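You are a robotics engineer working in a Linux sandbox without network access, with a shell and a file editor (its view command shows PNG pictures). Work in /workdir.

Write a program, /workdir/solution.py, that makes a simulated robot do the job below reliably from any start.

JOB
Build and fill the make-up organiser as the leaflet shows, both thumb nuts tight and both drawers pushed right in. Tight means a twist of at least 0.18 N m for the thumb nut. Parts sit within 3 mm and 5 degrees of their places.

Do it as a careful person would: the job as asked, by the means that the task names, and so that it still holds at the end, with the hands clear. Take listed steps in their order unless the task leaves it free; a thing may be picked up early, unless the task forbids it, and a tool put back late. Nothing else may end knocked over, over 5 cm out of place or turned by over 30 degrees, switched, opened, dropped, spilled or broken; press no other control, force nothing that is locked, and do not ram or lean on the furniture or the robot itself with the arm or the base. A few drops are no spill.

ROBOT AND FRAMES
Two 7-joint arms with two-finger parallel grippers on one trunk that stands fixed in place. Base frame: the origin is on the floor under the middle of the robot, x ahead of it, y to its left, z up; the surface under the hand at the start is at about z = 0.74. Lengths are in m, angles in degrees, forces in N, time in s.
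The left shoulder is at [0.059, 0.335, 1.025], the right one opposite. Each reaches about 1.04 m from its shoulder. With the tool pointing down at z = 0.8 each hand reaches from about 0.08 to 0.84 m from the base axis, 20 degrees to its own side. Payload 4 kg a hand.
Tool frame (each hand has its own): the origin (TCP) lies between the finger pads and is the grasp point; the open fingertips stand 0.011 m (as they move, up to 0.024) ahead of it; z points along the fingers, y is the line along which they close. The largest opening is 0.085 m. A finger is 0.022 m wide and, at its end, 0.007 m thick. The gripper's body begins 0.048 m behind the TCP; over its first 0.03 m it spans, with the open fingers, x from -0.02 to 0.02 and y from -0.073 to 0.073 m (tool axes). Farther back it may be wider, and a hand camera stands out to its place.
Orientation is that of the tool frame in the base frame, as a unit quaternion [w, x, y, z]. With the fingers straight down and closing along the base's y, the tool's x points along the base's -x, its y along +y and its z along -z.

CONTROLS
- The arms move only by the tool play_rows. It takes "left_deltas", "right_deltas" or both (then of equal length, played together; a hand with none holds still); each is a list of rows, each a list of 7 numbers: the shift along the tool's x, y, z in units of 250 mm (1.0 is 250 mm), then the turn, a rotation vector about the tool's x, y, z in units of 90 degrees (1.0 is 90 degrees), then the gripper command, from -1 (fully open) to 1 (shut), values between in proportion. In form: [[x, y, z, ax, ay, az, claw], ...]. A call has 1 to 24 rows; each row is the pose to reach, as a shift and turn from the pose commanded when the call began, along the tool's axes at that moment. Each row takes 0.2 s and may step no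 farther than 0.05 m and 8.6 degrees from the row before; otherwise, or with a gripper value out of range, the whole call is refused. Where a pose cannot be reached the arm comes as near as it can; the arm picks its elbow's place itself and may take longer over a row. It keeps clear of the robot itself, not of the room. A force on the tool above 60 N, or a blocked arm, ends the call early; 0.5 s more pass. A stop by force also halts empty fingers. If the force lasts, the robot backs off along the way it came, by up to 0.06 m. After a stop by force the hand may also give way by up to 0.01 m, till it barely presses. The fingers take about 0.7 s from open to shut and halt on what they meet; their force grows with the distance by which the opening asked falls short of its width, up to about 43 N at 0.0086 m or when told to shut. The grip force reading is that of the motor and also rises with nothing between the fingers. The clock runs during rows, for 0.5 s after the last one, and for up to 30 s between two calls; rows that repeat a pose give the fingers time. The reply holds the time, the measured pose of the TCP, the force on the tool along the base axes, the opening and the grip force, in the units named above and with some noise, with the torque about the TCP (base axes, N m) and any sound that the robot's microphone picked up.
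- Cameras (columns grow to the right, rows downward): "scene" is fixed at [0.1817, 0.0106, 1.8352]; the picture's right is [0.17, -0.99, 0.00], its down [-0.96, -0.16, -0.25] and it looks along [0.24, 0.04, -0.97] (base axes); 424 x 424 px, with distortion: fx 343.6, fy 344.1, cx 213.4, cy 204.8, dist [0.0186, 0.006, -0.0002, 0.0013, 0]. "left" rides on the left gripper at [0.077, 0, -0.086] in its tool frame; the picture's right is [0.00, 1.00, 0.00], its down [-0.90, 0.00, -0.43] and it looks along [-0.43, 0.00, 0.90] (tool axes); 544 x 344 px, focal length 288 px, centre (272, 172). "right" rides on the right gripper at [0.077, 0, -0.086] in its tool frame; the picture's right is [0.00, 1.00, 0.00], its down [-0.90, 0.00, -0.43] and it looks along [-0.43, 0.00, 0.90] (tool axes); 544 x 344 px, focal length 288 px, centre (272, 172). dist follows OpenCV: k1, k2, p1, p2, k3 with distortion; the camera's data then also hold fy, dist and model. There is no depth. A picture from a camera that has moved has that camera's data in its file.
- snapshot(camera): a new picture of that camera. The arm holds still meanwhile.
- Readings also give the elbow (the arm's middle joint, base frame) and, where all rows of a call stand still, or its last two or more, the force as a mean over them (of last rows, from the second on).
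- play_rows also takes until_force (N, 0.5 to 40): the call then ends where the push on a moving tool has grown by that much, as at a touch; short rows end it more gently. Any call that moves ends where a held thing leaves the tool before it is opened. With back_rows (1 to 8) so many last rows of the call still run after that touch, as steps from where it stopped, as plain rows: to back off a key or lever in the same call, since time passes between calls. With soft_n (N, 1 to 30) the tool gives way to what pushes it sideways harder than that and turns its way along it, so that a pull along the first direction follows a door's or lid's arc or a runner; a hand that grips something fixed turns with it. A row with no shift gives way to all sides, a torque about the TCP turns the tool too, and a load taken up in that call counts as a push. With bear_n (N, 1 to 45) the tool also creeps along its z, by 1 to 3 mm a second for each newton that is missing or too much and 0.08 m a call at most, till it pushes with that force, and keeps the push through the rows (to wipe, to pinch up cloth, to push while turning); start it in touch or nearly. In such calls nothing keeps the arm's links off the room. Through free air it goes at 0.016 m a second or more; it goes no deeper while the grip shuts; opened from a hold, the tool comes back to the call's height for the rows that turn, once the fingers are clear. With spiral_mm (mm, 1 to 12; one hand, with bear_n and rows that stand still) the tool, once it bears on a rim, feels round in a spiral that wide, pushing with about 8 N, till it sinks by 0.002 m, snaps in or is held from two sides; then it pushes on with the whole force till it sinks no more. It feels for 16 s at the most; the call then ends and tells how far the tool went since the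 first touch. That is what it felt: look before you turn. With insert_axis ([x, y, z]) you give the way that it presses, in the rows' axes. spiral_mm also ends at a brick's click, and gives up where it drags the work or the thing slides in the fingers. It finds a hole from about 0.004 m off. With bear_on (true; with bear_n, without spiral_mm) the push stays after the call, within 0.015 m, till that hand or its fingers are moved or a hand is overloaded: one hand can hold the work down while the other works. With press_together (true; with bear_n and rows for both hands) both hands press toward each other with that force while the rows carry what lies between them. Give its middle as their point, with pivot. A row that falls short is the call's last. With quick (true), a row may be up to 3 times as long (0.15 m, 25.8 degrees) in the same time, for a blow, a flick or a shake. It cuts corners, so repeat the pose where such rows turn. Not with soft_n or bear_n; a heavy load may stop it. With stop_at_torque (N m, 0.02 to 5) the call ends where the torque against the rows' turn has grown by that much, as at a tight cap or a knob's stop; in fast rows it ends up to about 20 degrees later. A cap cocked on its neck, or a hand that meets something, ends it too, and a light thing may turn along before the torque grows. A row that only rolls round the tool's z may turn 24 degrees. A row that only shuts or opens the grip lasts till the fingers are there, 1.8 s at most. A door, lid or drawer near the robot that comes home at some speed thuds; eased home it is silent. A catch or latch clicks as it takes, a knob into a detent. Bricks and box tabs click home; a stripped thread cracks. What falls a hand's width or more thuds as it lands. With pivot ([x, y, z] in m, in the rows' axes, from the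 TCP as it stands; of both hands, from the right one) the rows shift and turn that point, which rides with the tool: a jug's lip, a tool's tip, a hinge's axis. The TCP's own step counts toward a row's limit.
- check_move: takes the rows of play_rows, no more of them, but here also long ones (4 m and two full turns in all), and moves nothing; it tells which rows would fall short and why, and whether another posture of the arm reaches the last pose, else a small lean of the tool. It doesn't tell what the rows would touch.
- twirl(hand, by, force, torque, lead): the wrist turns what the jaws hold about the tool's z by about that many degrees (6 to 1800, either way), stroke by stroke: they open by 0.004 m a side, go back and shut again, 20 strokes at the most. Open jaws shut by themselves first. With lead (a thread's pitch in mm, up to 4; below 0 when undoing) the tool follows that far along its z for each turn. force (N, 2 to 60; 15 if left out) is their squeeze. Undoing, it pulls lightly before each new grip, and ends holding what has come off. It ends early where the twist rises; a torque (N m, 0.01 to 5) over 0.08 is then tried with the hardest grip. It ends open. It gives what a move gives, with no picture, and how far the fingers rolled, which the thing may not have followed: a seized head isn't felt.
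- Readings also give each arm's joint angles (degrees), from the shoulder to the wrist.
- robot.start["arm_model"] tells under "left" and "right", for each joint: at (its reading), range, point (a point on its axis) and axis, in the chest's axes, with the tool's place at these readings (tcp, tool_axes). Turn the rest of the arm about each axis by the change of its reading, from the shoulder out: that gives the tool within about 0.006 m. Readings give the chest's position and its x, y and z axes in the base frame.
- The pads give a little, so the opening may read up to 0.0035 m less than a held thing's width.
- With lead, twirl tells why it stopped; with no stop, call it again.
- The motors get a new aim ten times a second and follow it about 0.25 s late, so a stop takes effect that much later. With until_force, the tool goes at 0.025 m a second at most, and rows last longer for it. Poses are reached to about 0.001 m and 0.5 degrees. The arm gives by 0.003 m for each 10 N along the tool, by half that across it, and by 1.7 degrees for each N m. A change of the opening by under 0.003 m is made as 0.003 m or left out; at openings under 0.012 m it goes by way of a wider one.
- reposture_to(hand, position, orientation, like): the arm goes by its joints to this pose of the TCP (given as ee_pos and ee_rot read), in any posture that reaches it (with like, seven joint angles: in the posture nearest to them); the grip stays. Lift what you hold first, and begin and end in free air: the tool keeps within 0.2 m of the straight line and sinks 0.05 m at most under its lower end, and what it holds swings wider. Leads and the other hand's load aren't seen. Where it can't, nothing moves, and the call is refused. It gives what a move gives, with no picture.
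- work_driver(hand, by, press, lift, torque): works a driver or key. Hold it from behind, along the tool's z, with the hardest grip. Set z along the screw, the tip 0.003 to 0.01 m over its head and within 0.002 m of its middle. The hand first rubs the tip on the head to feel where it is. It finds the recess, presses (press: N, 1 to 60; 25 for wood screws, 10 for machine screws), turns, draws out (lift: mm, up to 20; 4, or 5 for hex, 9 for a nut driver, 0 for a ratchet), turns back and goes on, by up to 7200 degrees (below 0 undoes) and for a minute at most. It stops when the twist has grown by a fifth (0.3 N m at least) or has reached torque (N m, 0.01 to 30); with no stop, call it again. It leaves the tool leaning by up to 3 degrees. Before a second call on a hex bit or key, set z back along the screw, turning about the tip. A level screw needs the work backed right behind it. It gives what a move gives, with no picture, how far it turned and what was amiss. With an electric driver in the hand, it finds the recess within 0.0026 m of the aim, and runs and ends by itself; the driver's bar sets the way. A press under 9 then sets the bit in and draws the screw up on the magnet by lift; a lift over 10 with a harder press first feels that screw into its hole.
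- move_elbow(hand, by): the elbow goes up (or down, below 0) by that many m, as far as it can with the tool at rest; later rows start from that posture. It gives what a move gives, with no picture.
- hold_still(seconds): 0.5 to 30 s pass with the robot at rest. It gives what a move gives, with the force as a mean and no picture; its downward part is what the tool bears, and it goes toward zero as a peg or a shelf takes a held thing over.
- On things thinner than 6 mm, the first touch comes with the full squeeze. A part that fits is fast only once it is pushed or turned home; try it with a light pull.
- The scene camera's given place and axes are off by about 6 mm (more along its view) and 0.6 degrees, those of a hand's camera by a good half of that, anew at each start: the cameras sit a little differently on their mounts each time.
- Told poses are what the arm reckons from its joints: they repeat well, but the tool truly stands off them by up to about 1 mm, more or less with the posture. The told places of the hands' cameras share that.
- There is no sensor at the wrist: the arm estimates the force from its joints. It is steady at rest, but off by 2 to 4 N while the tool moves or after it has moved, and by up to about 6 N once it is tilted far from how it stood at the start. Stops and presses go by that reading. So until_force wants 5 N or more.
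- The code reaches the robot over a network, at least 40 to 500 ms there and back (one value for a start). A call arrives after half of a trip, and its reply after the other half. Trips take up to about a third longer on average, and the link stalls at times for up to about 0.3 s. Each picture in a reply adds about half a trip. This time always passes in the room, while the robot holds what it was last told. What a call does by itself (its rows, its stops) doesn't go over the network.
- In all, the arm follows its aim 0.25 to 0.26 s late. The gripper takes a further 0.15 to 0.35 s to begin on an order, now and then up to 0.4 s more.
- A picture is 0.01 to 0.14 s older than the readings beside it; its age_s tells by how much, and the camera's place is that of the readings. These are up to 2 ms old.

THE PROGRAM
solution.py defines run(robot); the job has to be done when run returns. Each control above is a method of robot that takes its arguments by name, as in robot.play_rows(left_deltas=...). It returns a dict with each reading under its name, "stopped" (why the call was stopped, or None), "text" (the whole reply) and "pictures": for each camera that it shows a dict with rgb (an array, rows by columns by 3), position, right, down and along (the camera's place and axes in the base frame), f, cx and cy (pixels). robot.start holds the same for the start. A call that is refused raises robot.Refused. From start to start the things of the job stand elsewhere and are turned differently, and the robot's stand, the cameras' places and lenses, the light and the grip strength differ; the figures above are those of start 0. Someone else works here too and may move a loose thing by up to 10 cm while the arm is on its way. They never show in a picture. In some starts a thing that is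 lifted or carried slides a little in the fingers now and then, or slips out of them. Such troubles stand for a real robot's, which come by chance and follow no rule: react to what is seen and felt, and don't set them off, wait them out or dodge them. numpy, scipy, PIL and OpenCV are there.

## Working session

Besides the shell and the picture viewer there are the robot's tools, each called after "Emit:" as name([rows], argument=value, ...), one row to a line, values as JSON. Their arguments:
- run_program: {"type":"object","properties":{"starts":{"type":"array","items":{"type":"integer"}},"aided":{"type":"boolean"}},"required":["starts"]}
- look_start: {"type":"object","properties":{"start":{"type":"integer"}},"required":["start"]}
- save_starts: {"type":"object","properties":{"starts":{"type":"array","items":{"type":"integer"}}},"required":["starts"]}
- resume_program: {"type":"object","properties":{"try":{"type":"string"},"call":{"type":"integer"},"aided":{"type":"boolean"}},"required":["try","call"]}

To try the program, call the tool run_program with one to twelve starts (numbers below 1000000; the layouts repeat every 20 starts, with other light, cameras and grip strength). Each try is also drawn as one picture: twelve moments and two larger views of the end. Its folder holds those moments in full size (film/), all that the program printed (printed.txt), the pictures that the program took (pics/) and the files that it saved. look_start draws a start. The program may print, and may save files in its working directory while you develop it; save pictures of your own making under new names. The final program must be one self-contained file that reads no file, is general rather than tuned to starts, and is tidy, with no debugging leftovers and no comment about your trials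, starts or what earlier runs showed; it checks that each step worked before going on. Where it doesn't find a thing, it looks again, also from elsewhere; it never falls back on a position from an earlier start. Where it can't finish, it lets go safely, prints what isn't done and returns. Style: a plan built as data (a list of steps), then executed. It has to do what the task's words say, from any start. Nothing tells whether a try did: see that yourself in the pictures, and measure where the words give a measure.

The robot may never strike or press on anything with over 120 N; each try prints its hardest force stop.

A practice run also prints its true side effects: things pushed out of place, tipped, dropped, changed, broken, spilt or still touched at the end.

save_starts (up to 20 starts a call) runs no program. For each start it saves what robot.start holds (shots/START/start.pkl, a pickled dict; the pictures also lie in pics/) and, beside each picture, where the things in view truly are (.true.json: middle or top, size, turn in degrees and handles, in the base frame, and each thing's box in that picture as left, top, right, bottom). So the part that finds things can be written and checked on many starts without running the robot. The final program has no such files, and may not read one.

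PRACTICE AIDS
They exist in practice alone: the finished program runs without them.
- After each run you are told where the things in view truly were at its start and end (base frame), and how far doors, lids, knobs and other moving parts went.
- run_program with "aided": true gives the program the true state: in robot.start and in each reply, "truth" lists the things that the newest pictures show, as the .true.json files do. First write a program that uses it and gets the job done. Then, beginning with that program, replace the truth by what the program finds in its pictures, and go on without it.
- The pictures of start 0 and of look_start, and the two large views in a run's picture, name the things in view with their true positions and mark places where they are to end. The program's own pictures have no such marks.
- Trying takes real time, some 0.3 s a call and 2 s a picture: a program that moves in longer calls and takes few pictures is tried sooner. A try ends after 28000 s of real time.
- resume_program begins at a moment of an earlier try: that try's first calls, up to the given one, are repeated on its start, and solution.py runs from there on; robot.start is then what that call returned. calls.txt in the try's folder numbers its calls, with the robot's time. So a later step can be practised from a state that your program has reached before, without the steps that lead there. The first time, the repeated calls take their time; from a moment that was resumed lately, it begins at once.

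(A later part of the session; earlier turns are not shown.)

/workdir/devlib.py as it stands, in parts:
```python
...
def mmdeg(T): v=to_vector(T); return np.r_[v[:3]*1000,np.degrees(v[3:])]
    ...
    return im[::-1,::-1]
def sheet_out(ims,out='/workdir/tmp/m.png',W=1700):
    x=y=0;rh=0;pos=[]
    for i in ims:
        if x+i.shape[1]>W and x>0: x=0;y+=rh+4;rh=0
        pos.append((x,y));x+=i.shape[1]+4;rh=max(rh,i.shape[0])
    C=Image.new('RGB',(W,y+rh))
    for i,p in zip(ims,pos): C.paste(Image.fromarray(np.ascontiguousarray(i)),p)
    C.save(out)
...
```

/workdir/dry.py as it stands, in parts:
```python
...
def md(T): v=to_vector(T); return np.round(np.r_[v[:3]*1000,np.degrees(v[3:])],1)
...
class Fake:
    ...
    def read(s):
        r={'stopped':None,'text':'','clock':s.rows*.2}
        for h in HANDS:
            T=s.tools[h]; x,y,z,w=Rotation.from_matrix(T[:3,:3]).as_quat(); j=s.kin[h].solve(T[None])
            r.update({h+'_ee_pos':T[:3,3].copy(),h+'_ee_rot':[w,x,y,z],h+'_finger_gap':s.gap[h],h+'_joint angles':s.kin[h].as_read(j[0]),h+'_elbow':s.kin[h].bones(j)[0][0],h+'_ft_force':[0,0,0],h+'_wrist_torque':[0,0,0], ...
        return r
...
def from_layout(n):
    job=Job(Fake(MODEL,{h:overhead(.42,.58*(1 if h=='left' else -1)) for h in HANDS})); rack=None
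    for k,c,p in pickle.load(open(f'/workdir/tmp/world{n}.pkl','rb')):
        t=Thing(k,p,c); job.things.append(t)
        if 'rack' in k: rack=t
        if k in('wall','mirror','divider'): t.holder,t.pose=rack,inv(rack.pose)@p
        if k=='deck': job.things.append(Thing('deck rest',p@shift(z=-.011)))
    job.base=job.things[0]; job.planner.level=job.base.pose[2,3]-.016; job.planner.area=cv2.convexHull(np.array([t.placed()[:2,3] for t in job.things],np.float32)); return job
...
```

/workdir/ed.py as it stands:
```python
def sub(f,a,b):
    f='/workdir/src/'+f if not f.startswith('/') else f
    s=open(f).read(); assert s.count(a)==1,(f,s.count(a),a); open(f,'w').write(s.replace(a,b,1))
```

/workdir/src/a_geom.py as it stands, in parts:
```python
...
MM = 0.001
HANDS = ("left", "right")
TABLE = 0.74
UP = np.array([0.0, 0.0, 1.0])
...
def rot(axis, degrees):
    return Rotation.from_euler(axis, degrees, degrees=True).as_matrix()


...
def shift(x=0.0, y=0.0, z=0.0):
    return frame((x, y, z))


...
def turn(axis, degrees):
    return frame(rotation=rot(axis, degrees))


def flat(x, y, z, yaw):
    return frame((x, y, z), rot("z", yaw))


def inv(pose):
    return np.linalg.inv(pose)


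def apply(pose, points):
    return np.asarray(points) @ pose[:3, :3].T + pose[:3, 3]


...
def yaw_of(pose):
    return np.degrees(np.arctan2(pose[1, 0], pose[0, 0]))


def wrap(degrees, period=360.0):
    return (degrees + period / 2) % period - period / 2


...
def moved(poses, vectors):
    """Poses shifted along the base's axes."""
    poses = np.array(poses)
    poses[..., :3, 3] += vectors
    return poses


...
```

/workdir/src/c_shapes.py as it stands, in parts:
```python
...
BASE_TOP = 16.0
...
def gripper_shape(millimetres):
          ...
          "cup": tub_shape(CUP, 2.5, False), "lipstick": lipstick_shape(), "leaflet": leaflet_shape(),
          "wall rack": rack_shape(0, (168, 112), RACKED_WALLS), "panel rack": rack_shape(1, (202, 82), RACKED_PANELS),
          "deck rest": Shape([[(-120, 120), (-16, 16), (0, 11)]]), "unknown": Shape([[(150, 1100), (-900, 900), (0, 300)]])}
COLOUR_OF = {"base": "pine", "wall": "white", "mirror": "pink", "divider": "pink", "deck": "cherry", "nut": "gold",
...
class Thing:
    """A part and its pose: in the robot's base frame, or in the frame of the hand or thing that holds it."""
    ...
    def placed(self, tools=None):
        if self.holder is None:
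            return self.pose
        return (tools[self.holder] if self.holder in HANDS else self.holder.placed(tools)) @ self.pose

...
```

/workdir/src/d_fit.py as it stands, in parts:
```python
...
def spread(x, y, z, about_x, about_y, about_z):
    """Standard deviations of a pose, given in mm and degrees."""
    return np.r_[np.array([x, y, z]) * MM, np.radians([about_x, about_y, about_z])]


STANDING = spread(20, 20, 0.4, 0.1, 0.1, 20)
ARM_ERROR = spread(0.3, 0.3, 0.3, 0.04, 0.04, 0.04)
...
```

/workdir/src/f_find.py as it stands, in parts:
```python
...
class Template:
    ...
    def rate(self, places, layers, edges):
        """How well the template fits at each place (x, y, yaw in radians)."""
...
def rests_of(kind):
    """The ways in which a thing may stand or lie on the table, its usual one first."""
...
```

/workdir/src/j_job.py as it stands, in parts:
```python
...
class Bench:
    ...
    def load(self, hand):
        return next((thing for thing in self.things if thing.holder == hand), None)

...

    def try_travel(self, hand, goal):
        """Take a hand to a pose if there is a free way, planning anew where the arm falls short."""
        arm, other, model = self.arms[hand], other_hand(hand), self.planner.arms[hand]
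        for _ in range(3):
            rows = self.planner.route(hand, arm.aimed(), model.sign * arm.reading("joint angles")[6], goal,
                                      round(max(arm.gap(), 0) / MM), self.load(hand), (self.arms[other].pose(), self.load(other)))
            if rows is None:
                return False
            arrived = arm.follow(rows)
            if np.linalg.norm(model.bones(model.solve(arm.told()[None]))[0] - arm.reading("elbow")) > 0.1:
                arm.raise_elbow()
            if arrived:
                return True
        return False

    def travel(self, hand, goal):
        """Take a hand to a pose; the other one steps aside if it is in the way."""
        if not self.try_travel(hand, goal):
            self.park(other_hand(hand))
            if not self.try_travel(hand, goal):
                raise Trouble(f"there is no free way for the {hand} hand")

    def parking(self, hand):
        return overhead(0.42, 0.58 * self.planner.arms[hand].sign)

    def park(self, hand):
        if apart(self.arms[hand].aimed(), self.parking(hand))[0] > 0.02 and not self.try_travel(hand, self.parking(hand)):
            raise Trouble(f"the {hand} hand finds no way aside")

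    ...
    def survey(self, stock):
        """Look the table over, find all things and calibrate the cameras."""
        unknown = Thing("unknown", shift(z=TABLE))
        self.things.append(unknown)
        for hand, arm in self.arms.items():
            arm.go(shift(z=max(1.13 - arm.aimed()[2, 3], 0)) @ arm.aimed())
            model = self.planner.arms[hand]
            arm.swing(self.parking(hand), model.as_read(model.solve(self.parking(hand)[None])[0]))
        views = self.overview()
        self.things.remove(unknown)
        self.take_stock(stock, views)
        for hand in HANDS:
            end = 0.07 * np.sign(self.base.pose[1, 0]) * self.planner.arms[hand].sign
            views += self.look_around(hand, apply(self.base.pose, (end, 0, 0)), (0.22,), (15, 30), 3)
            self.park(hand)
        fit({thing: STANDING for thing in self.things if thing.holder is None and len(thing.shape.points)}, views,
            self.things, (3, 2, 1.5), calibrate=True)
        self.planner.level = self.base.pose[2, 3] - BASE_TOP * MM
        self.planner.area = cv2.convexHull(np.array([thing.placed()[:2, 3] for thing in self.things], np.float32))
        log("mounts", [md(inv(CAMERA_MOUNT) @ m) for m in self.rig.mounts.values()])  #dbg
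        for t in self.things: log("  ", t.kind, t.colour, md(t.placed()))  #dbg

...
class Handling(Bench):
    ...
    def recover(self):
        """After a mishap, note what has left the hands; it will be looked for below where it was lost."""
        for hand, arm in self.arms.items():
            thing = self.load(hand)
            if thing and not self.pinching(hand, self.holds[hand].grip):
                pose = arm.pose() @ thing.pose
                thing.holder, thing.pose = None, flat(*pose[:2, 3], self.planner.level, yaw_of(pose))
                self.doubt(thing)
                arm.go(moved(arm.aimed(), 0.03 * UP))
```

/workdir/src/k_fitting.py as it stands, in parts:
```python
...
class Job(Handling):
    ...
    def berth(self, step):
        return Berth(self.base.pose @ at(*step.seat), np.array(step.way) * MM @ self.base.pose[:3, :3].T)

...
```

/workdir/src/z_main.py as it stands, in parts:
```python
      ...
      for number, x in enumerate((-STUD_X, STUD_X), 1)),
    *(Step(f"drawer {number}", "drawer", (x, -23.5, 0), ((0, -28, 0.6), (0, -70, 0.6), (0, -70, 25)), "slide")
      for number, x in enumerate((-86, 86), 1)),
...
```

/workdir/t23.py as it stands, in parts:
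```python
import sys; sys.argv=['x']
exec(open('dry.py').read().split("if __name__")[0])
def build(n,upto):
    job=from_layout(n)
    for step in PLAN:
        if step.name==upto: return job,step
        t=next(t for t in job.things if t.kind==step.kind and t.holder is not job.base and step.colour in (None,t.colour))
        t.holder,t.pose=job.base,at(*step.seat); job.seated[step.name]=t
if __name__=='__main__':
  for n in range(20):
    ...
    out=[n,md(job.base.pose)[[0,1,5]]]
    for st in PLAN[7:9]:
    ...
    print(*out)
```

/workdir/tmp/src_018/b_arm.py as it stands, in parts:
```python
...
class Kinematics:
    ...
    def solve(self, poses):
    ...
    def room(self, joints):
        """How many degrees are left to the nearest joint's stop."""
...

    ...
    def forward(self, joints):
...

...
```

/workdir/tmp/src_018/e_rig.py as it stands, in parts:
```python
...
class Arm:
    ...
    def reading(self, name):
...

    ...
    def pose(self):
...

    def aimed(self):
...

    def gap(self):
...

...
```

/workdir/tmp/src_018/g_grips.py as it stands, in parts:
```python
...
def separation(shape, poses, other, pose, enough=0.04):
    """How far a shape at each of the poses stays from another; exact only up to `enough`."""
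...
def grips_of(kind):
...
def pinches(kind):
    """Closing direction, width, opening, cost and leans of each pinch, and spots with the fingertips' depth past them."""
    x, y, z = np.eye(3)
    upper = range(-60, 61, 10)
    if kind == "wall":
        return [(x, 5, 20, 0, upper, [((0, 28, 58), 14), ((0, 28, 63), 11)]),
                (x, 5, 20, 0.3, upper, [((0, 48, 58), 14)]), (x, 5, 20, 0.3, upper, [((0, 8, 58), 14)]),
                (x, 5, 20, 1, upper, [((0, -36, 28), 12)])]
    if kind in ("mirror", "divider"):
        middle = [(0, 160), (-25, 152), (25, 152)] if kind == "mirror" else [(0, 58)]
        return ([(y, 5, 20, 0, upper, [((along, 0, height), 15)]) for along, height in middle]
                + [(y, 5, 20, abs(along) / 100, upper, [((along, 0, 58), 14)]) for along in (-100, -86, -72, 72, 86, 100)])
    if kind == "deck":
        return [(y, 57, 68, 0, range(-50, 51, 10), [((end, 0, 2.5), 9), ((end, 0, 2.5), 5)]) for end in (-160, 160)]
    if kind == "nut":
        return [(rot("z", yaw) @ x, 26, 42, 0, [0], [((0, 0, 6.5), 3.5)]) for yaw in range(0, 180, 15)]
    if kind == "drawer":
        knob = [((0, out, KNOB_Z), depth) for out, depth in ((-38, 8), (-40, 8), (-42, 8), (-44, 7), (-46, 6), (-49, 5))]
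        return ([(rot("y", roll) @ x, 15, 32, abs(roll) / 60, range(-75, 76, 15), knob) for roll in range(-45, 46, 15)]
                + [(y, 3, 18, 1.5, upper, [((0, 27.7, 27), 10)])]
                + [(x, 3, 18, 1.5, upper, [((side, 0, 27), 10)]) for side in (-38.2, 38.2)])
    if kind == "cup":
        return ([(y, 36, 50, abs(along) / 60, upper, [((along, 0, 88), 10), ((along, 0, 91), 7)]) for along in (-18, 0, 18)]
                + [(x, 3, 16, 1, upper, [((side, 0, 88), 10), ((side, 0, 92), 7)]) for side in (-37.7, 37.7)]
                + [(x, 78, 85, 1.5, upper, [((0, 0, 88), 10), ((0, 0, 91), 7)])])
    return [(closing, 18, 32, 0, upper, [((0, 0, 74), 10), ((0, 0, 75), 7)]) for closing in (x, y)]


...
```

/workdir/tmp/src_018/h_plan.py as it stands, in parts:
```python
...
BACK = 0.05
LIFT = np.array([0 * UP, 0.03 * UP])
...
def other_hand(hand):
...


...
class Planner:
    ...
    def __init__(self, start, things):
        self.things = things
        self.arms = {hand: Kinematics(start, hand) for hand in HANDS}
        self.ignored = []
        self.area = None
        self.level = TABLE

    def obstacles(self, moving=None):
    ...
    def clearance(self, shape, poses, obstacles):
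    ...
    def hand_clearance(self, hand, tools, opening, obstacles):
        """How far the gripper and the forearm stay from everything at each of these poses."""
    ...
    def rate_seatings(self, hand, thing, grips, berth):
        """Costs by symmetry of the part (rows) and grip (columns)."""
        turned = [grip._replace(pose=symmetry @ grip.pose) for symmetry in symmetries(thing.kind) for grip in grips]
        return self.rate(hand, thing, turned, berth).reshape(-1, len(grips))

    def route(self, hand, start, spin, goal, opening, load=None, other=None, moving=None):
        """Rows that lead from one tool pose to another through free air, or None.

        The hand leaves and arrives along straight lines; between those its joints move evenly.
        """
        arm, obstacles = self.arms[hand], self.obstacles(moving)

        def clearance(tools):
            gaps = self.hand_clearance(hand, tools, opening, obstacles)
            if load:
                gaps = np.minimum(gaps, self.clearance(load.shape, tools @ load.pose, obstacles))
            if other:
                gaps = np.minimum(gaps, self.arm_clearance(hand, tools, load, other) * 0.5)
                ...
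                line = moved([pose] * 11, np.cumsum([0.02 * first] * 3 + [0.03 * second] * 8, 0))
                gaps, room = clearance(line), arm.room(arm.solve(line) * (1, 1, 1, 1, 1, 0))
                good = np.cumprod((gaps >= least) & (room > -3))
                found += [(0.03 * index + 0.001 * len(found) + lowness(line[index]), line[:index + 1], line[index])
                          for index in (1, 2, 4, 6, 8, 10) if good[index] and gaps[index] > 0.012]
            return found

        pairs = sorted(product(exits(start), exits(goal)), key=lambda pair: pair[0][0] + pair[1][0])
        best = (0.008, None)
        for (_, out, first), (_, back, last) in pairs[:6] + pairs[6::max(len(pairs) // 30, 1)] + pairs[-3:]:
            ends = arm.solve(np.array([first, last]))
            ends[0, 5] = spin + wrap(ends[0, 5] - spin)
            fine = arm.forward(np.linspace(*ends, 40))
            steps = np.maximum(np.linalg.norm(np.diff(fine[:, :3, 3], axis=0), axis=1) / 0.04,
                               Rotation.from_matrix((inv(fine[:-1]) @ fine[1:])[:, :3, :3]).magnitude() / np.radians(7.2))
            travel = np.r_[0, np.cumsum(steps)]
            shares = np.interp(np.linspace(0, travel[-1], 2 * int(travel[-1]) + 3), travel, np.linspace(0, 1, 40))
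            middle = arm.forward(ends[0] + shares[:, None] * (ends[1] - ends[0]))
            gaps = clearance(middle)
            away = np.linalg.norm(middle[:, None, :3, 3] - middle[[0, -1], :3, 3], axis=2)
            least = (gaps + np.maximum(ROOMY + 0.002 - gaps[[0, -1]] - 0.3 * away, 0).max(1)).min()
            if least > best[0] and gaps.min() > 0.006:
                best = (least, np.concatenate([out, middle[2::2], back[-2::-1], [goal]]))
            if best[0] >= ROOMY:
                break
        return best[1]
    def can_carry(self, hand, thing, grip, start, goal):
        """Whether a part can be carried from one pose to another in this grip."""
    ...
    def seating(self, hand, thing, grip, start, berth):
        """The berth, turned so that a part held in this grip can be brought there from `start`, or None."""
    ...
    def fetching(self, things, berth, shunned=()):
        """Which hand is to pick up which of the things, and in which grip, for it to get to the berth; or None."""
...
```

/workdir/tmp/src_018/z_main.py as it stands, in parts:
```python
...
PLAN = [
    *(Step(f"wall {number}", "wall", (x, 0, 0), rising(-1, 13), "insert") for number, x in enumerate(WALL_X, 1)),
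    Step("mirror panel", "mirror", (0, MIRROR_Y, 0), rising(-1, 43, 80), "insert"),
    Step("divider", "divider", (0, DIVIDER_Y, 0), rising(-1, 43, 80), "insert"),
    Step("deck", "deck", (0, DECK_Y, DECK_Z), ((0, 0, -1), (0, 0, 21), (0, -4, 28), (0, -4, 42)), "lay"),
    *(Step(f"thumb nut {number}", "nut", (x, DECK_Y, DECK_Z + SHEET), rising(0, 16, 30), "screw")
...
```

```bash
cd /workdir && python - <<'E'
import json,glob,pickle,numpy as np
for n in sorted(int(x.split('/')[-1]) for x in glob.glob('/workdir/shots/*')):
    d=json.load(open(f'/workdir/shots/{n}/pics/000_scene.true.json'))['things']
    s=pickle.load(open(f'/workdir/shots/{n}/start.pkl','rb'))
    z=[t['foot_top_z'][0] for t in d if 'base' in t['name'] or 'lipstick' in t['name']]
    print(n,z,s['chest position'],np.round(s['chest axes'][2],4))
print({t['name']:(t['size'],t['foot_top_z']) for t in d})
E
```

```text
0 [0.74, 0.74, 0.74, 0.74] [0.0, -0.0001, 1.0249] [0. 0. 1.]
1 [0.74, 0.74, 0.74, 0.74] [0.0002, -0.0001, 1.0249] [0. 0. 1.]
2 [0.74, 0.74, 0.74, 0.74] [-0.0, -0.0002, 1.0247] [0. 0. 1.]
3 [0.74, 0.74, 0.74, 0.74] [0.0, 0.0, 1.0249] [0. 0. 1.]
4 [0.74, 0.74, 0.74, 0.74] [-0.0, -0.0002, 1.0249] [0. 0. 1.]
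5 [0.74, 0.74, 0.74, 0.74] [0.0002, -0.0, 1.0248] [0. 0. 1.]
6 [0.74, 0.74, 0.74, 0.74] [-0.0, -0.0, 1.0247] [0. 0. 1.]
7 [0.74, 0.74, 0.74, 0.74] [-0.0001, -0.0001, 1.0249] [0. 0. 1.]
8 [0.74, 0.74, 0.74, 0.74] [0.0001, -0.0, 1.0249] [0. 0. 1.]
9 [0.74, 0.74, 0.74, 0.74] [0.0, -0.0001, 1.0248] [0. 0. 1.]
10 [0.74, 0.74, 0.74, 0.74] [-0.0, -0.0, 1.0249] [0. 0. 1.]
11 [0.74, 0.74, 0.74, 0.74] [0.0001, -0.0001, 1.0248] [0. 0. 1.]
12 [0.74, 0.74, 0.74, 0.74] [-0.0001, 0.0001, 1.0249] [0. 0. 1.]
13 [0.74, 0.74, 0.74, 0.74] [-0.0, -0.0, 1.0247] [0. 0. 1.]
14 [0.74, 0.74, 0.74, 0.74] [-0.0002, -0.0003, 1.0248] [0. 0. 1.]
15 [0.74, 0.74, 0.74, 0.74] [-0.0001, -0.0, 1.0247] [0. 0. 1.]
16 [0.74, 0.74, 0.74, 0.74] [0.0001, 0.0003, 1.0247] [0. 0. 1.]
17 [0.74, 0.74, 0.74, 0.74] [-0.0, 0.0001, 1.0249] [0. 0. 1.]
18 [0.74, 0.74, 0.74, 0.74] [0.0, -0.0, 1.0248] [0. 0. 1.]
19 [0.74, 0.74, 0.74, 0.74] [-0.0001, -0.0001, 1.0248] [0. 0. 1.]
{'organiser base': ([0.34, 0.14, 0.073], [0.74, 0.813]), 'stepped wall panel': ([0.005, 0.122, 0.082], [0.748, 0.83]), 'slotted divider': ([0.284, 0.005, 0.075], [0.748, 0.823]), 'mirror panel': ([0.284, 0.005, 0.178], [0.748, 0.926]), 'deck board': ([0.336, 0.057, 0.005], [0.751, 0.756]), 'small drawer': ([0.079, 0.073, 0.038], [0.74, 0.778]), 'brush cup': ([0.078, 0.036, 0.098], [0.74, 0.838]), 'lipstick': ([0.018, 0.018, 0.082], [0.74, 0.822]), 'thumb nut': ([0.026, 0.025, 0.013], [0.74, 0.753])}
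```

```bash
cd /workdir && python - <<'E'
from ed import sub
sub('d_fit.py','STANDING = spread(20, 20, 0.4, 0.1, 0.1, 20)','STANDING = spread(20, 20, 0.03, 0.01, 0.01, 20)')
sub('j_job.py','        self.planner.level = self.base.pose[2, 3] - BASE_TOP * MM\n','')
sub('j_job.py','self.planner.level, yaw_of(pose))','TABLE, yaw_of(pose))')
sub('h_plan.py','        self.level = TABLE\n','')
s=open('/workdir/src/h_plan.py').read().replace('self.level','TABLE'); open('/workdir/src/h_plan.py','w').write(s)
sub('/workdir/dry.py',"        t=Thing(k,p,c); job.things.append(t)\n","        if k not in('wall','mirror','divider'): d=TABLE+rests_of(k)[0][2,3]-p[2,3]\n        p=shift(z=d)@p; t=Thing(k,p,c); job.things.append(t)\n")
E
grep -n "level" src/*.py | grep -v level_loop | head; python - <<'E'
import json,pickle,numpy as np
exec(open('/workdir/devlib.py').read())
# repair the leaflets of the old worlds from the other layouts' relation is not possible: list them
for n in (0,7,14,17):
    W=pickle.load(open(f'/workdir/tmp/world{n}.pkl','rb')); print(n,[(k,mmdeg(p).round()) for k,c,p in W if k=='leaflet'])
E
(OMP_NUM_THREADS=1 python dry.py 1 3 5 6 7 > tmp/dryA.txt 2>&1 &) ; OMP_NUM_THREADS=1 python dry.py 10 11 14 17 18 > tmp/dryB.txt 2>&1; sleep 10; cat tmp/dryA.txt tmp/dryB.txt | cut -c1-500
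```

```text
src/c_shapes.py:78:    """The four sides of a level rectangle, less `inset` at each rounded corner."""
src/f_find.py:42:        level = pixels.mean(1)
src/f_find.py:43:        greys = pixels[(np.abs(pixels / level[:, None] - 1).max(1) < 0.2) & (level > 50) & (level < 170)]
0 [('leaflet', array([862., 157., 740.,  -5., -40., 161.]))]
7 [('leaflet', array([828.,  56., 740., -22., -21.,  86.]))]
14 [('leaflet', array([904., 120., 739.,  -9., -37., 148.]))]
17 [('leaflet', array([833., -44., 740.,  -2., -42., 169.]))]
1 Lwa Lwa Lwa Lwa Rmi Rdi Lde Rnu Rnu (down) Lnu Ldr Ldr Rcu Rcu Rli Rli Rli 16s/686s
3 Lwa Lwa Lwa Lwa Rmi Rdi Lde Rnu (down) Lnu Rnu Ldr Ldr Rcu Rcu Rli Rli Rli 14s/656s
5 Lwa Lwa Lwa Lwa Rmi (over) Lmi Ldi Lde Lnu Rnu Ldr Ldr Rcu Rcu Lli Lli Lli 13s/691s
6 Lwa Lwa Lwa Lwa Rmi (over) Lmi Ldi Lde Rnu (down) Lnu Rnu Ldr Ldr Lcu Rcu Rli Rli Rli 15s/694s
7 Lwa Lwa Lwa Lwa Rmi Rdi Rde Rnu Rnu [there is no way to bring a drawer to its place] !!drawer 1 [there is no way to bring a drawer to its place] !!drawer 2 Rcu Rcu Rli Rli Rli 27s/525s
10 Lwa Lwa Lwa Lwa Lmi Rdi Lde Lnu Rnu Ldr Ldr Rcu Rcu Rli Lli Rli 13s/657s
11 Lwa Lwa Lwa Lwa Lmi Ldi Lde Lnu Lnu Ldr Ldr Rcu Rcu Lli Lli Rli 14s/666s
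14 Lwa Lwa Lwa Lwa Rmi (over) Lmi Ldi Lde Rnu (down) Lnu Rnu Ldr Ldr Rcu Rcu Rli Rli Rli 19s/733s
17 Lwa Lwa Lwa Lwa Rmi Rdi Lde Rnu [there is no way to bring a nut to its place] !!thumb nut 2 Rdr Ldr Rcu Rcu Rli Lli Rli 55s/640s
18 Lwa Lwa Lwa Lwa Rmi Rdi Lde Rnu (down) Lnu Rnu Ldr Ldr Rcu Lcu Rli Rli Rli 19s/676s
```

```bash
cd /workdir && cat > t24.py <<'E'
exec(open('t23.py').read().split("\nif __name__")[0])
import matplotlib; matplotlib.use('Agg')
E
python -c "import matplotlib" 2>&1; cat > t24.py <<'E'
exec(open('t23.py').read().split("\nif __name__")[0])
def plan_view(job,extra=()):
    im=np.full((560,800,3),255,np.uint8); P=lambda p:(int(400-p[1]*600),int(620-p[0]*600))
    for t in job.things:
        for b in t.shape.boxes:
            c=apply(t.placed(job.rig.tools()),np.array(list(product(*b)))); h=cv2.convexHull(np.array([P(p) for p in c],np.int32)); cv2.polylines(im,[h],True,(0,0,0))
        cv2.putText(im,t.kind[:4],P(t.placed(job.rig.tools())[:3,3]),0,.4,(0,0,255))
    return im
ims=[]
for n,name in ((7,'drawer 1'),(15,'drawer 1'),(1,'drawer 1'),(12,'deck')):
    job,step=build(n,name); P=job.planner; ims.append(plan_view(job))
    if name=='deck': continue
    g=grips_of('drawer')
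    for st in PLAN[9:11]:
        b=job.berth(st); t=[t for t in job.things if t.kind=='drawer'][0]; out=[n,st.name]
        for h in HANDS:
            tools=b.pose@np.array([x.pose for x in g]); room=np.min([P.room(h,moved(tools,w)) for w in b.way]+[P.room(h,moved(tools,b.way[0])@shift(z=-BACK))],0)
            out+=[h,np.isfinite(P.rate(h,t,g,b)).sum(),(room>0).sum(),round(room.max())]
            for ig in ('leaflet','deck rest','panel rack','wall rack','cup','lipstick'):
                P.ignored=[o for o in job.things if o.kind==ig]; k=np.isfinite(P.rate(h,t,g,b)).sum(); P.ignored=[]
                if k>np.isfinite(P.rate(h,t,g,b)).sum(): out+=[(ig,k)]
        print(*out)
cv2.imwrite('tmp/m.png',np.vstack([np.hstack(ims[:2]),np.hstack(ims[2:])]))
E
OMP_NUM_THREADS=1 python t24.py
```

```text
Traceback (most recent call last):
  File "<string>", line 1, in <module>
    import matplotlib
ModuleNotFoundError: No module named 'matplotlib'
7 drawer 1 left 0 43 36 ('leaflet', np.int64(15)) right 0 63 42 ('leaflet', np.int64(27))
7 drawer 2 left 0 69 43 ('leaflet', np.int64(29)) right 0 45 36 ('leaflet', np.int64(15))
15 drawer 1 left 0 4 25 right 0 24 33 ('leaflet', np.int64(2))
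15 drawer 2 left 0 13 26 right 0 8 23
1 drawer 1 left 7 31 33 ('leaflet', np.int64(9)) right 1 19 26
1 drawer 2 left 19 55 41 right 0 8 25
```

View /workdir/tmp/m.png

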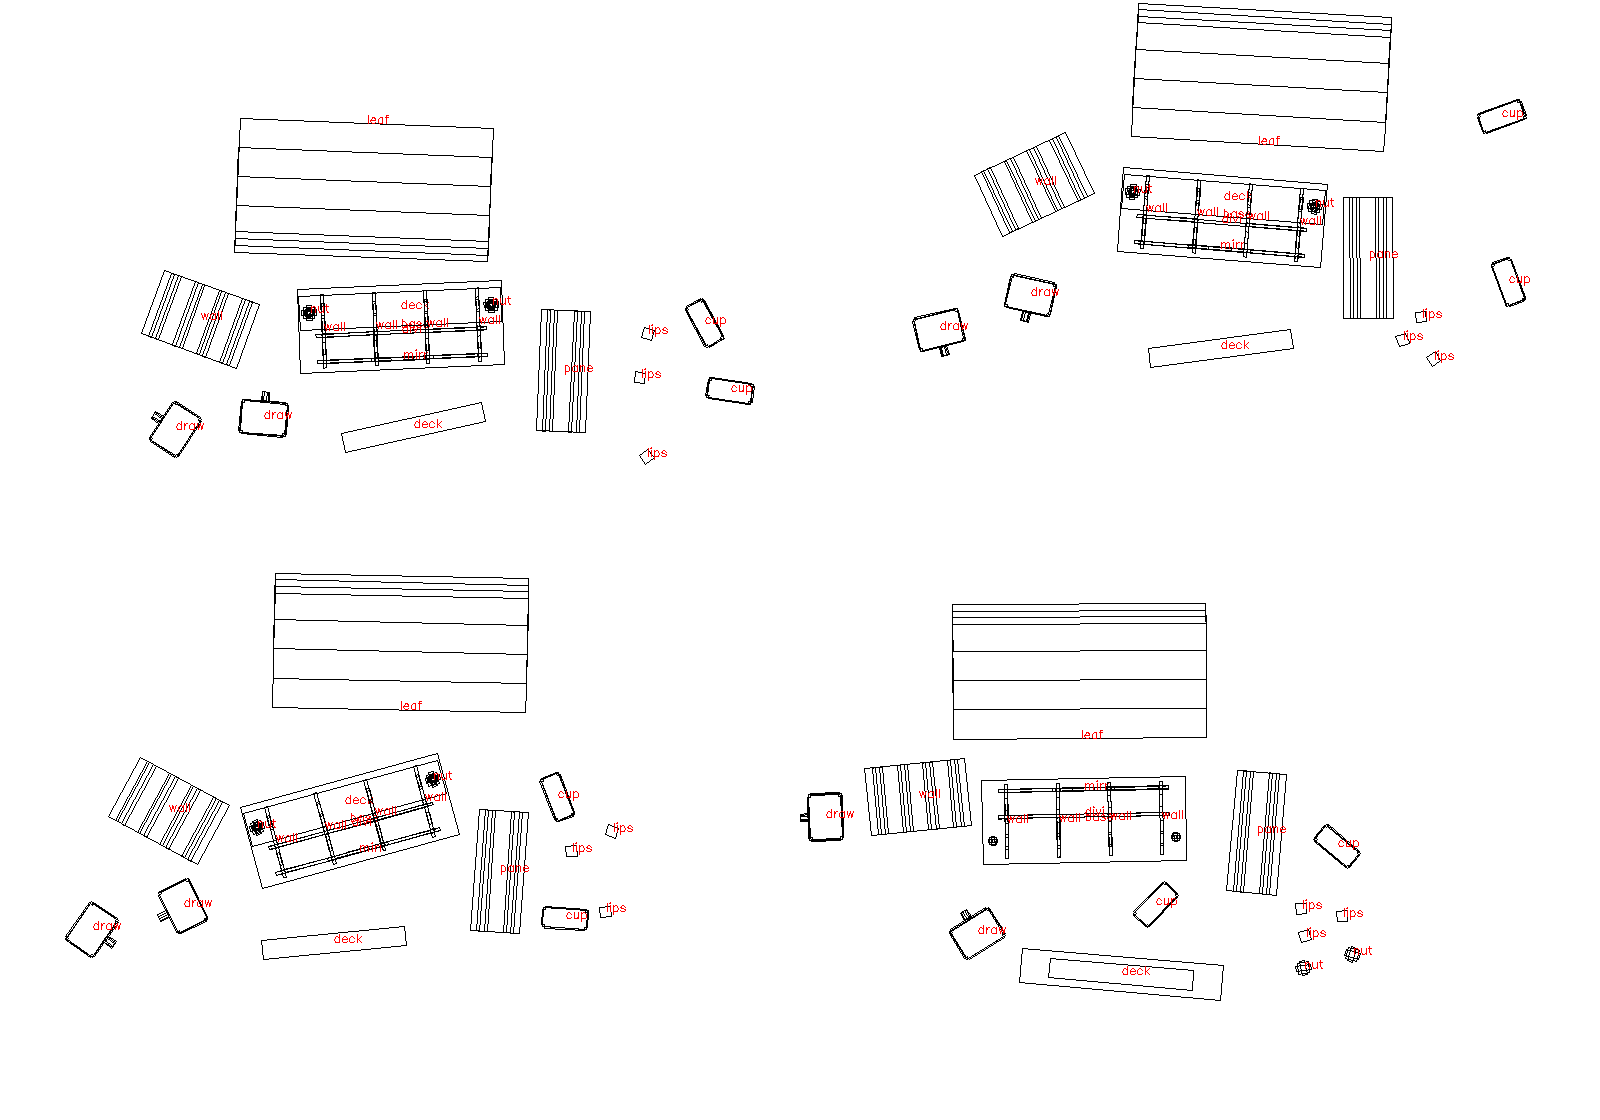

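```bash
cd /workdir && cat > t25.py <<'E'
from devlib import *
S=pickle.load(open('runs/010_start15/shots.pkl','rb')); print(len(S),S[0].keys())
W=pickle.load(open('tmp/world15.pkl','rb')); base=W[0][2]; leaf=[p for k,c,p in W if k=='leaflet'][0]
print(mmdeg(base),mmdeg(leaf)); print((apply(inv(base)@leaf,[(-.21,0,0),(0,0,0),(.21,0,0)])*1000).round())
ims=[cv2.resize(np.asarray(s['rgb'],np.uint8),None,fx=1.5,fy=1.5,interpolation=cv2.INTER_CUBIC) for s in S if s['hand'] in HANDS]
sheet_out([ims[i] for i in (3,7)])
E
OMP_NUM_THREADS=1 python t25.py
```

```text
8 dict_keys(['rgb', 'f', 'cx', 'cy', 'hand', 'tools', 'gaps', 'tag', 'offset', 'joints'])
[670.21  -37.099 754.944  -0.024   0.018  85.388] [793.298 -95.733 741.039 -21.44   22.78  -91.203]
[[ 161. -122.  -14.]
 [ -49. -127.  -14.]
 [-258. -132.  -14.]]
```

View /workdir/tmp/m.png

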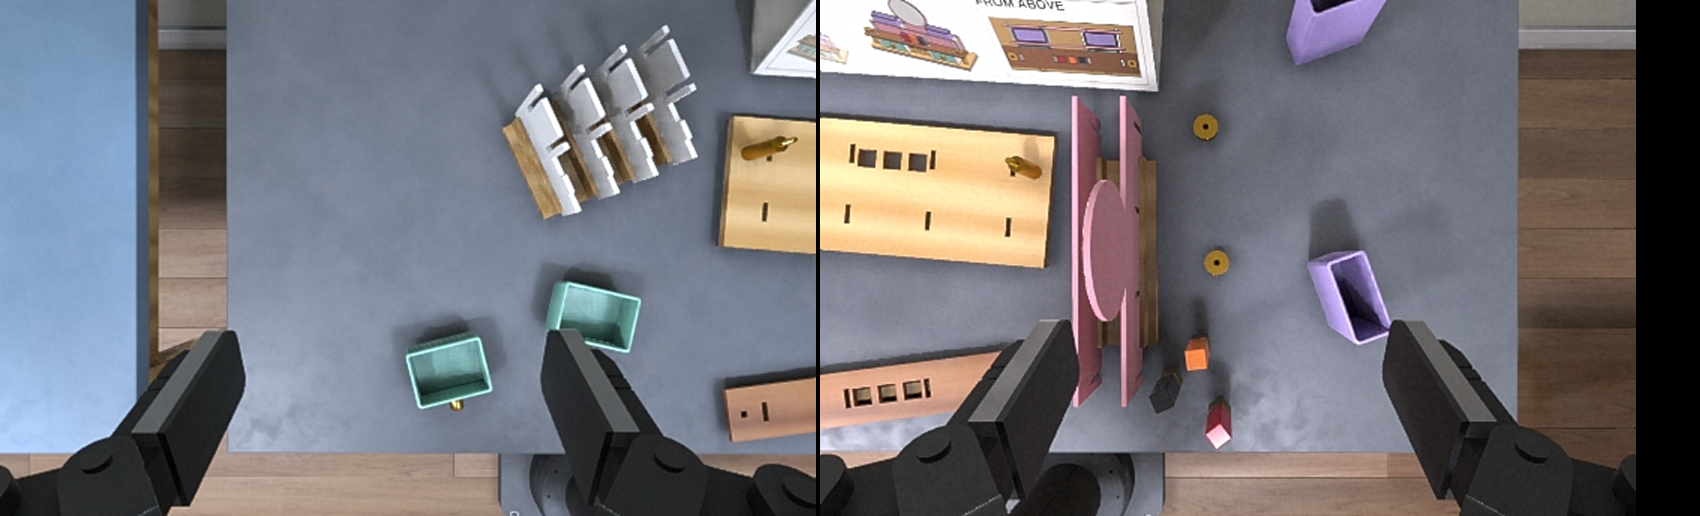

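```bash
cd /workdir && python - <<'E'
from ed import sub
sub('g_grips.py','''                + [(x, 3, 18, 1.5, upper, [((side, 0, 27), 10)]) for side in (-38.2, 38.2)])''','''                + [(x, 3, 16, 1.5, upper, [((side, -12.5, 28), 10), ((side, -9, 28), 10), ((side, 0, 27), 10)])
                   for side in (-38.2, 38.2)])''')
sub('g_grips.py','''        return [(rot("z", yaw) @ x, 26, 42, 0, [0], [((0, 0, 6.5), 3.5)]) for yaw in range(0, 180, 15)]''','''        return ([(rot("z", yaw) @ x, 26, 42, 0, [0], [((0, 0, 6.5), 3.5)]) for yaw in range(0, 180, 15)]
                + [(rot("z", yaw) @ x, 26, 42, 2, [-20, 20], [((0, 0, 9), 2.5)]) for yaw in range(0, 180, 30)])''')
sub('h_plan.py','''        return self.rate(hand, thing, turned, berth).reshape(-1, len(grips))''','''        costs = self.rate(hand, thing, turned, berth).reshape(-1, len(grips))
        return np.where([thing.kind == "nut" and grip.pose[2, 2] > -0.985 for grip in grips], np.inf, costs)''')
sub('h_plan.py','''        """Costs by symmetry of the part (rows) and grip (columns)."""''','''        """Costs by symmetry of the part (rows) and grip (columns). A nut is turned, so the tool must stand upright on it."""''')
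sub('z_main.py','((0, -28, 0.6), (0, -70, 0.6), (0, -70, 25))','((0, -38, 0.6), (0, -69, 0.6), (0, -69, 25))')
import pickle,numpy as np
exec(open('/workdir/devlib.py').read())
for n,(x,y,yaw) in {7:(.70,.056,-92),0:(.662,.232,-92),14:(.74,.12,-90),17:(.66,0,-92)}.items():
    W=pickle.load(open(f'/workdir/tmp/world{n}.pkl','rb')); W=[(k,c,flat(x,y,.74,yaw)@turn('x',-28) if k=='leaflet' else p) for k,c,p in W]; pickle.dump(W,open(f'/workdir/tmp/world{n}.pkl','wb'))
E
(OMP_NUM_THREADS=1 python dry.py 15 7 1 > tmp/dryA.txt 2>&1 &) ; OMP_NUM_THREADS=1 python dry.py 17 12 -v > tmp/dryB.txt 2>&1; sleep 25; cat tmp/dryA.txt | cut -c1-500; grep -E '^(17|12) ' tmp/dryB.txt; grep -B3 -A14 -m1 Traceback tmp/dryB.txt | cut -c1-200
```

```text
15 Lwa (over) Rwa Lwa Lwa Lwa Rmi Rdi Rde Rnu Rnu (down) Lnu [there is no way to bring a drawer to its place] !!drawer 1 [there is no way to bring a drawer to its place] !!drawer 2 Rcu Rcu Rli Rli Rli 24s/605s
7 Lwa Lwa Lwa Lwa Rmi Rdi Rde Rnu Rnu Rdr Ldr Rcu Rcu Rli Rli Rli 16s/632s
1 Lwa Lwa Lwa Lwa Rmi Rdi Lde Rnu Rnu (down) Lnu Ldr Ldr Rcu Rcu Rli Rli Rli 17s/675s
17 Lwa Lwa Lwa Lwa Rmi Rdi Lde Rnu Rnu (down) Rnu Rdr Ldr Rcu Rcu Rli Lli Rli 23s/695s
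12 Lwa Lwa Lwa Lwa Lmi Ldi Lde [there is no free way for the left hand] !!deck Lnu Lnu Ldr Lcu (down) Ldr Lcu Rcu Lli Lli Lli 23s/668s
   base 1.0 [ 0.  0.  0.  0. -0.  0.]
   inspect black lipstick 1.0 [-0.  0. -0.  0. -0.  0.]
17 Lwa Lwa Lwa Lwa Rmi Rdi Lde Rnu Rnu (down) Rnu Rdr Ldr Rcu Rcu Rli Lli Rli 23s/695s
Traceback (most recent call last):
  File "/workdir/dry.py", line 83, in <module>
    try: job.do(step)
         ~~~~~~^^^^^^
  File "/workdir/src/k_fitting.py", line 283, in do
    self.work_on(step)
    ~~~~~~~~~~~~^^^^^^
  File "/workdir/src/k_fitting.py", line 318, in work_on
    Fitting(self, hand, step, thing, inv(berth.pose) @ target.pose).run()
    ~~~~~~~~~~~~~~~~~~~~~~~~~~~~~~~~~~~~~~~~~~~~~~~~~~~~~~~~~~~~~~~~~~~^^
  File "/workdir/src/k_fitting.py", line 31, in run
    self.hover()
    ~~~~~~~~~~^^
  File "/workdir/src/k_fitting.py", line 60, in hover
    job.travel(self.hand, moved(outer, 0.012 * UP))
```

```bash
cd /workdir && cat > t24.py <<'E'
exec(open('t23.py').read().split("\nif __name__")[0])
job,step=build(15,'drawer 1'); P=job.planner; t=[t for t in job.things if t.kind=='drawer'][0]
g=[x for x in grips_of('drawer') if x.width==3 and abs(x.pose[0,3])>.03]
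b=job.berth(step)
for x in g:
    tool=b.pose@x.pose; out=[md(x.pose)[:3],round(np.degrees(np.arctan2(x.pose[1,2],-x.pose[2,2]))),int(np.sign(x.pose[1,0]))]
    st=np.array([moved(tool,w) for w in b.way]+[moved(tool,b.way[0])@shift(z=-BACK)])
    r=[P.room(h,st).min().round() for h in HANDS]
    if max(r)<-5: continue
    gaps=sorted((round(separation(gripper_shape(16),st,o.shape,o.placed()).min()*1000,1),o.kind) for o in job.things if o is not t)
    print(*out,r,gaps[:2])
job,step=build(12,'deck'); P=job.planner; b=job.berth(step); t=[t for t in job.things if t.kind=='deck'][0]
h,t,g=P.fetching([t],b); print(h,md(g.pose)); tb=P.seating(h,t,g,moved(t.pose,LIFT[-1]),b)
for up in (0,.006,.012,.02):
    goal=moved(tb.pose,b.way[-1]+up*UP); print(up,P.can_carry(h,t,g,moved(t.pose,LIFT[-1]),goal),P.room(h,(goal@g.pose)[None]),P.hand_clearance(h,(goal@g.pose)[None],57,P.obstacles(t)),P.clearance(t.shape,goal[None],P.obstacles(t)))
E
OMP_NUM_THREADS=1 python t24.py | sed 's/np.float64//g'
```

```text
[-38.2  -1.9  40.3] -30 1 [(-5.0), (7.0)] [((-9.7), 'deck'), ((-5.4), 'nut')]
[-38.2   7.1  39.3] -30 1 [(2.0), (6.0)] [((-16.2), 'deck'), ((-10.7), 'nut')]
[-38.2  -1.9  40.3] -30 -1 [(-5.0), (7.0)] [((-9.7), 'deck'), ((-5.4), 'nut')]
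[-38.2   7.1  39.3] -30 -1 [(2.0), (6.0)] [((-16.2), 'deck'), ((-10.7), 'nut')]
[-38.2  -4.2  41.3] -20 1 [(-20.0), (10.0)] [((-6.3), 'deck'), ((-1.6), 'nut')]
[-38.2   4.8  40.3] -20 1 [(-20.0), (11.0)] [((-15.1), 'deck'), ((-7.2), 'nut')]
[-38.2  -4.2  41.3] -20 -1 [(-20.0), (23.0)] [((-6.3), 'deck'), ((-1.6), 'nut')]
[-38.2   4.8  40.3] -20 -1 [(-20.0), (22.0)] [((-15.1), 'deck'), ((-7.2), 'nut')]
[-38.2 -10.   41.9] -10 1 [(-20.0), (3.0)] [((0.4), 'deck'), ((0.8), 'wall')]
[-38.2  -6.5  41.9] -10 1 [(-20.0), (3.0)] [((-3.0), 'deck'), ((0.7), 'wall')]
[-38.2 -10.   41.9] -10 -1 [(-20.0), (26.0)] [((0.4), 'deck'), ((0.8), 'wall')]
[-38.2  -6.5  41.9] -10 -1 [(-20.0), (28.0)] [((-3.0), 'deck'), ((0.7), 'wall')]
[-38.2  -9.   42.1] 0 1 [(-20.0), (-3.0)] [((0.0), 'deck'), ((0.7), 'wall')]
[-38.2  -9.   42.1] 0 -1 [(-20.0), (-3.0)] [((0.0), 'deck'), ((0.7), 'wall')]
[38.2 -1.9 40.3] -30 1 [(23.0), (14.0)] [((-29.2), 'mirror'), ((-9.7), 'deck')]
[38.2  7.1 39.3] -30 1 [(26.0), (13.0)] [((-28.3), 'mirror'), ((-16.2), 'deck')]
[38.2 -1.9 40.3] -30 -1 [(23.0), (14.0)] [((-9.7), 'deck'), ((-9.1), 'mirror')]
[38.2  7.1 39.3] -30 -1 [(26.0), (13.0)] [((-16.2), 'deck'), ((-16.0), 'mirror')]
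[38.2 -4.2 41.3] -20 1 [(-9.0), (17.0)] [((-19.0), 'mirror'), ((-6.3), 'deck')]
[38.2  4.8 40.3] -20 1 [(0.0), (18.0)] [((-23.0), 'mirror'), ((-15.1), 'deck')]
[38.2 -4.2 41.3] -20 -1 [(-9.0), (29.0)] [((-6.3), 'deck'), ((0.7), 'wall')]
[38.2  4.8 40.3] -20 -1 [(0.0), (28.0)] [((-15.1), 'deck'), ((0.7), 'wall')]
[ 38.2 -10.   41.9] -10 1 [(-20.0), (9.0)] [((0.4), 'deck'), ((0.8), 'wall')]
[38.2 -6.5 41.9] -10 1 [(-20.0), (9.0)] [((-3.0), 'deck'), ((0.7), 'wall')]
[ 38.2 -10.   41.9] -10 -1 [(-20.0), (13.0)] [((0.4), 'deck'), ((0.8), 'wall')]
[38.2 -6.5 41.9] -10 -1 [(-20.0), (15.0)] [((-3.0), 'deck'), ((0.7), 'wall')]
left [162.5   0.   16.8 179.3   0.  -15.7]
0 True [41.5] [0.01] [0.01]
0.006 False [42.34] [0.01] [0.01]
0.012 False [43.19] [0.02] [0.02]
0.02 True [44.33] [0.03] [0.03]
```

```bash
cd /workdir && python - <<'E'
from ed import sub
sub('z_main.py','((0, -38, 0.6),','((0, -41.5, 0.6),')
sub('h_plan.py','''    def route(self, hand, start, spin, goal, opening, load=None, other=None, moving=None):
        """Rows that lead from one tool pose to another through free air, or None.

        The hand leaves and arrives along straight lines; between those its joints move evenly.
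        """''','''    def route(self, hand, start, spin, goal, opening, load=None, other=None, moving=None, effort=0):
        """Rows that lead from one tool pose to another through free air, or None.

        The hand leaves and arrives along straight lines; between those its joints move evenly.
        Where that finds no roomy way, up to `effort` ways that bulge out at random are tried.
        """''')
sub('h_plan.py','''        best = (0.008, None)
        for (_, out, first), (_, back, last) in pairs[:6] + pairs[6::max(len(pairs) // 30, 1)] + pairs[-3:]:
            ends = arm.solve(np.array([first, last]))
            ends[0, 5] = spin + wrap(ends[0, 5] - spin)
            fine = arm.forward(np.linspace(*ends, 40))
''','''        random, best = np.random.default_rng(0), (0.008, None)
        courses = [(pair, np.zeros(6)) for pair in pairs[:6] + pairs[6::max(len(pairs) // 30, 1)] + pairs[-3:]]
        courses += [(pairs[random.integers(len(pairs))], random.normal(0, (10, 8, 8, 15, 10, 30)) * index / effort * 2)
                    for index in range(effort if pairs else 0)]
        for ((_, out, first), (_, back, last)), bulge in courses:
            ends = arm.solve(np.array([first, last]))
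            ends[0, 5] = spin + wrap(ends[0, 5] - spin)

            def joints(shares):
                return ends[0] + np.outer(shares, ends[1] - ends[0]) + np.outer(np.sin(np.pi * shares), bulge)

            if bulge.any() and best[0] > 0.016:
                break
            if arm.room(joints(np.linspace(0, 1, 9))).min() < min(arm.room(ends).min() - 1, 5):
                continue
            fine = arm.forward(joints(np.linspace(0, 1, 40)))
''')
sub('h_plan.py','middle = arm.forward(ends[0] + shares[:, None] * (ends[1] - ends[0]))','middle = arm.forward(joints(shares))')
sub('j_job.py','''    def try_travel(self, hand, goal):''','''    def try_travel(self, hand, goal, effort=0):''')
sub('j_job.py','''            rows = self.planner.route(hand, arm.aimed(), model.sign * arm.reading("joint angles")[6], goal,
                                      round(max(arm.gap(), 0) / MM), self.load(hand), (self.arms[other].pose(), self.load(other)))''','''            rows = self.planner.route(hand, arm.aimed(), model.sign * arm.reading("joint angles")[6], goal,
                                      round(max(arm.gap(), 0) / MM), self.load(hand),
                                      (self.arms[other].pose(), self.load(other)), effort=effort)''')
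sub('j_job.py','''        if not self.try_travel(hand, goal):
            self.park(other_hand(hand))
            if not self.try_travel(hand, goal):''','''        if not self.try_travel(hand, goal, 60):
            self.park(other_hand(hand))
            if not self.try_travel(hand, goal, 500):''')
sub('j_job.py','''not self.try_travel(hand, self.parking(hand)):''','''not self.try_travel(hand, self.parking(hand), 300):''')
E
(OMP_NUM_THREADS=1 python dry.py 15 0 > tmp/dryA.txt 2>&1 &) ; OMP_NUM_THREADS=1 python dry.py 12 2 > tmp/dryB.txt 2>&1; sleep 15; cat tmp/dryA.txt tmp/dryB.txt| cut -c1-500
```

```text
Traceback (most recent call last):
  File "/workdir/dry.py", line 83, in <module>
    try: job.do(step)
         ~~~~~~^^^^^^
  File "/workdir/src/k_fitting.py", line 283, in do
    self.work_on(step)
    ~~~~~~~~~~~~^^^^^^
  File "/workdir/src/k_fitting.py", line 303, in work_on
    return self.pick(*choice)
           ~~~~~~~~~^^^^^^^^^
  File "/workdir/src/j_job.py", line 291, in pick
    self.grasp(hand, thing, grip)
    ~~~~~~~~~~^^^^^^^^^^^^^^^^^^^
  File "/workdir/dry.py", line 47, in new
    return fn(old,self,*a,**k)
  File "/workdir/dry.py", line 50, in _grasp
    self.rig.robot.width[hand]=grip.width*MM; note(hand[0].upper()+thing.kind[:2]); return old(self,hand,thing,grip,*a,**k)
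                                                                                           ~~~^^^^^^^^^^^^^^^^^^^^^^^^^^^^^
  File "/workdir/src/j_job.py", line 260, in grasp
    self.refit(thing, self.look(hand), freedom)
    ~~~~~~~~~~^^^^^^^^^^^^^^^^^^^^^^^^^^^^^^^^^
  File "/workdir/src/j_job.py", line 241, in refit
    freedom = {thing: RACKED[thing.kind], rack: SLID} if rack else {thing: freedom}
                      ~~~~~~^^^^^^^^^^^^
KeyError: 'drawer'
12 Lwa Lwa Lwa Lwa Lmi Ldi Lde Lnu Lnu Ldr Lcu (down) Ldr Lcu Rcu Lli Lli Lli 18s/710s
2 Lwa Lwa Lwa Lwa Rmi Rdi Lde Lnu Rnu Ldr Ldr Rcu Rcu Rli Rli Rli 18s/644s
```

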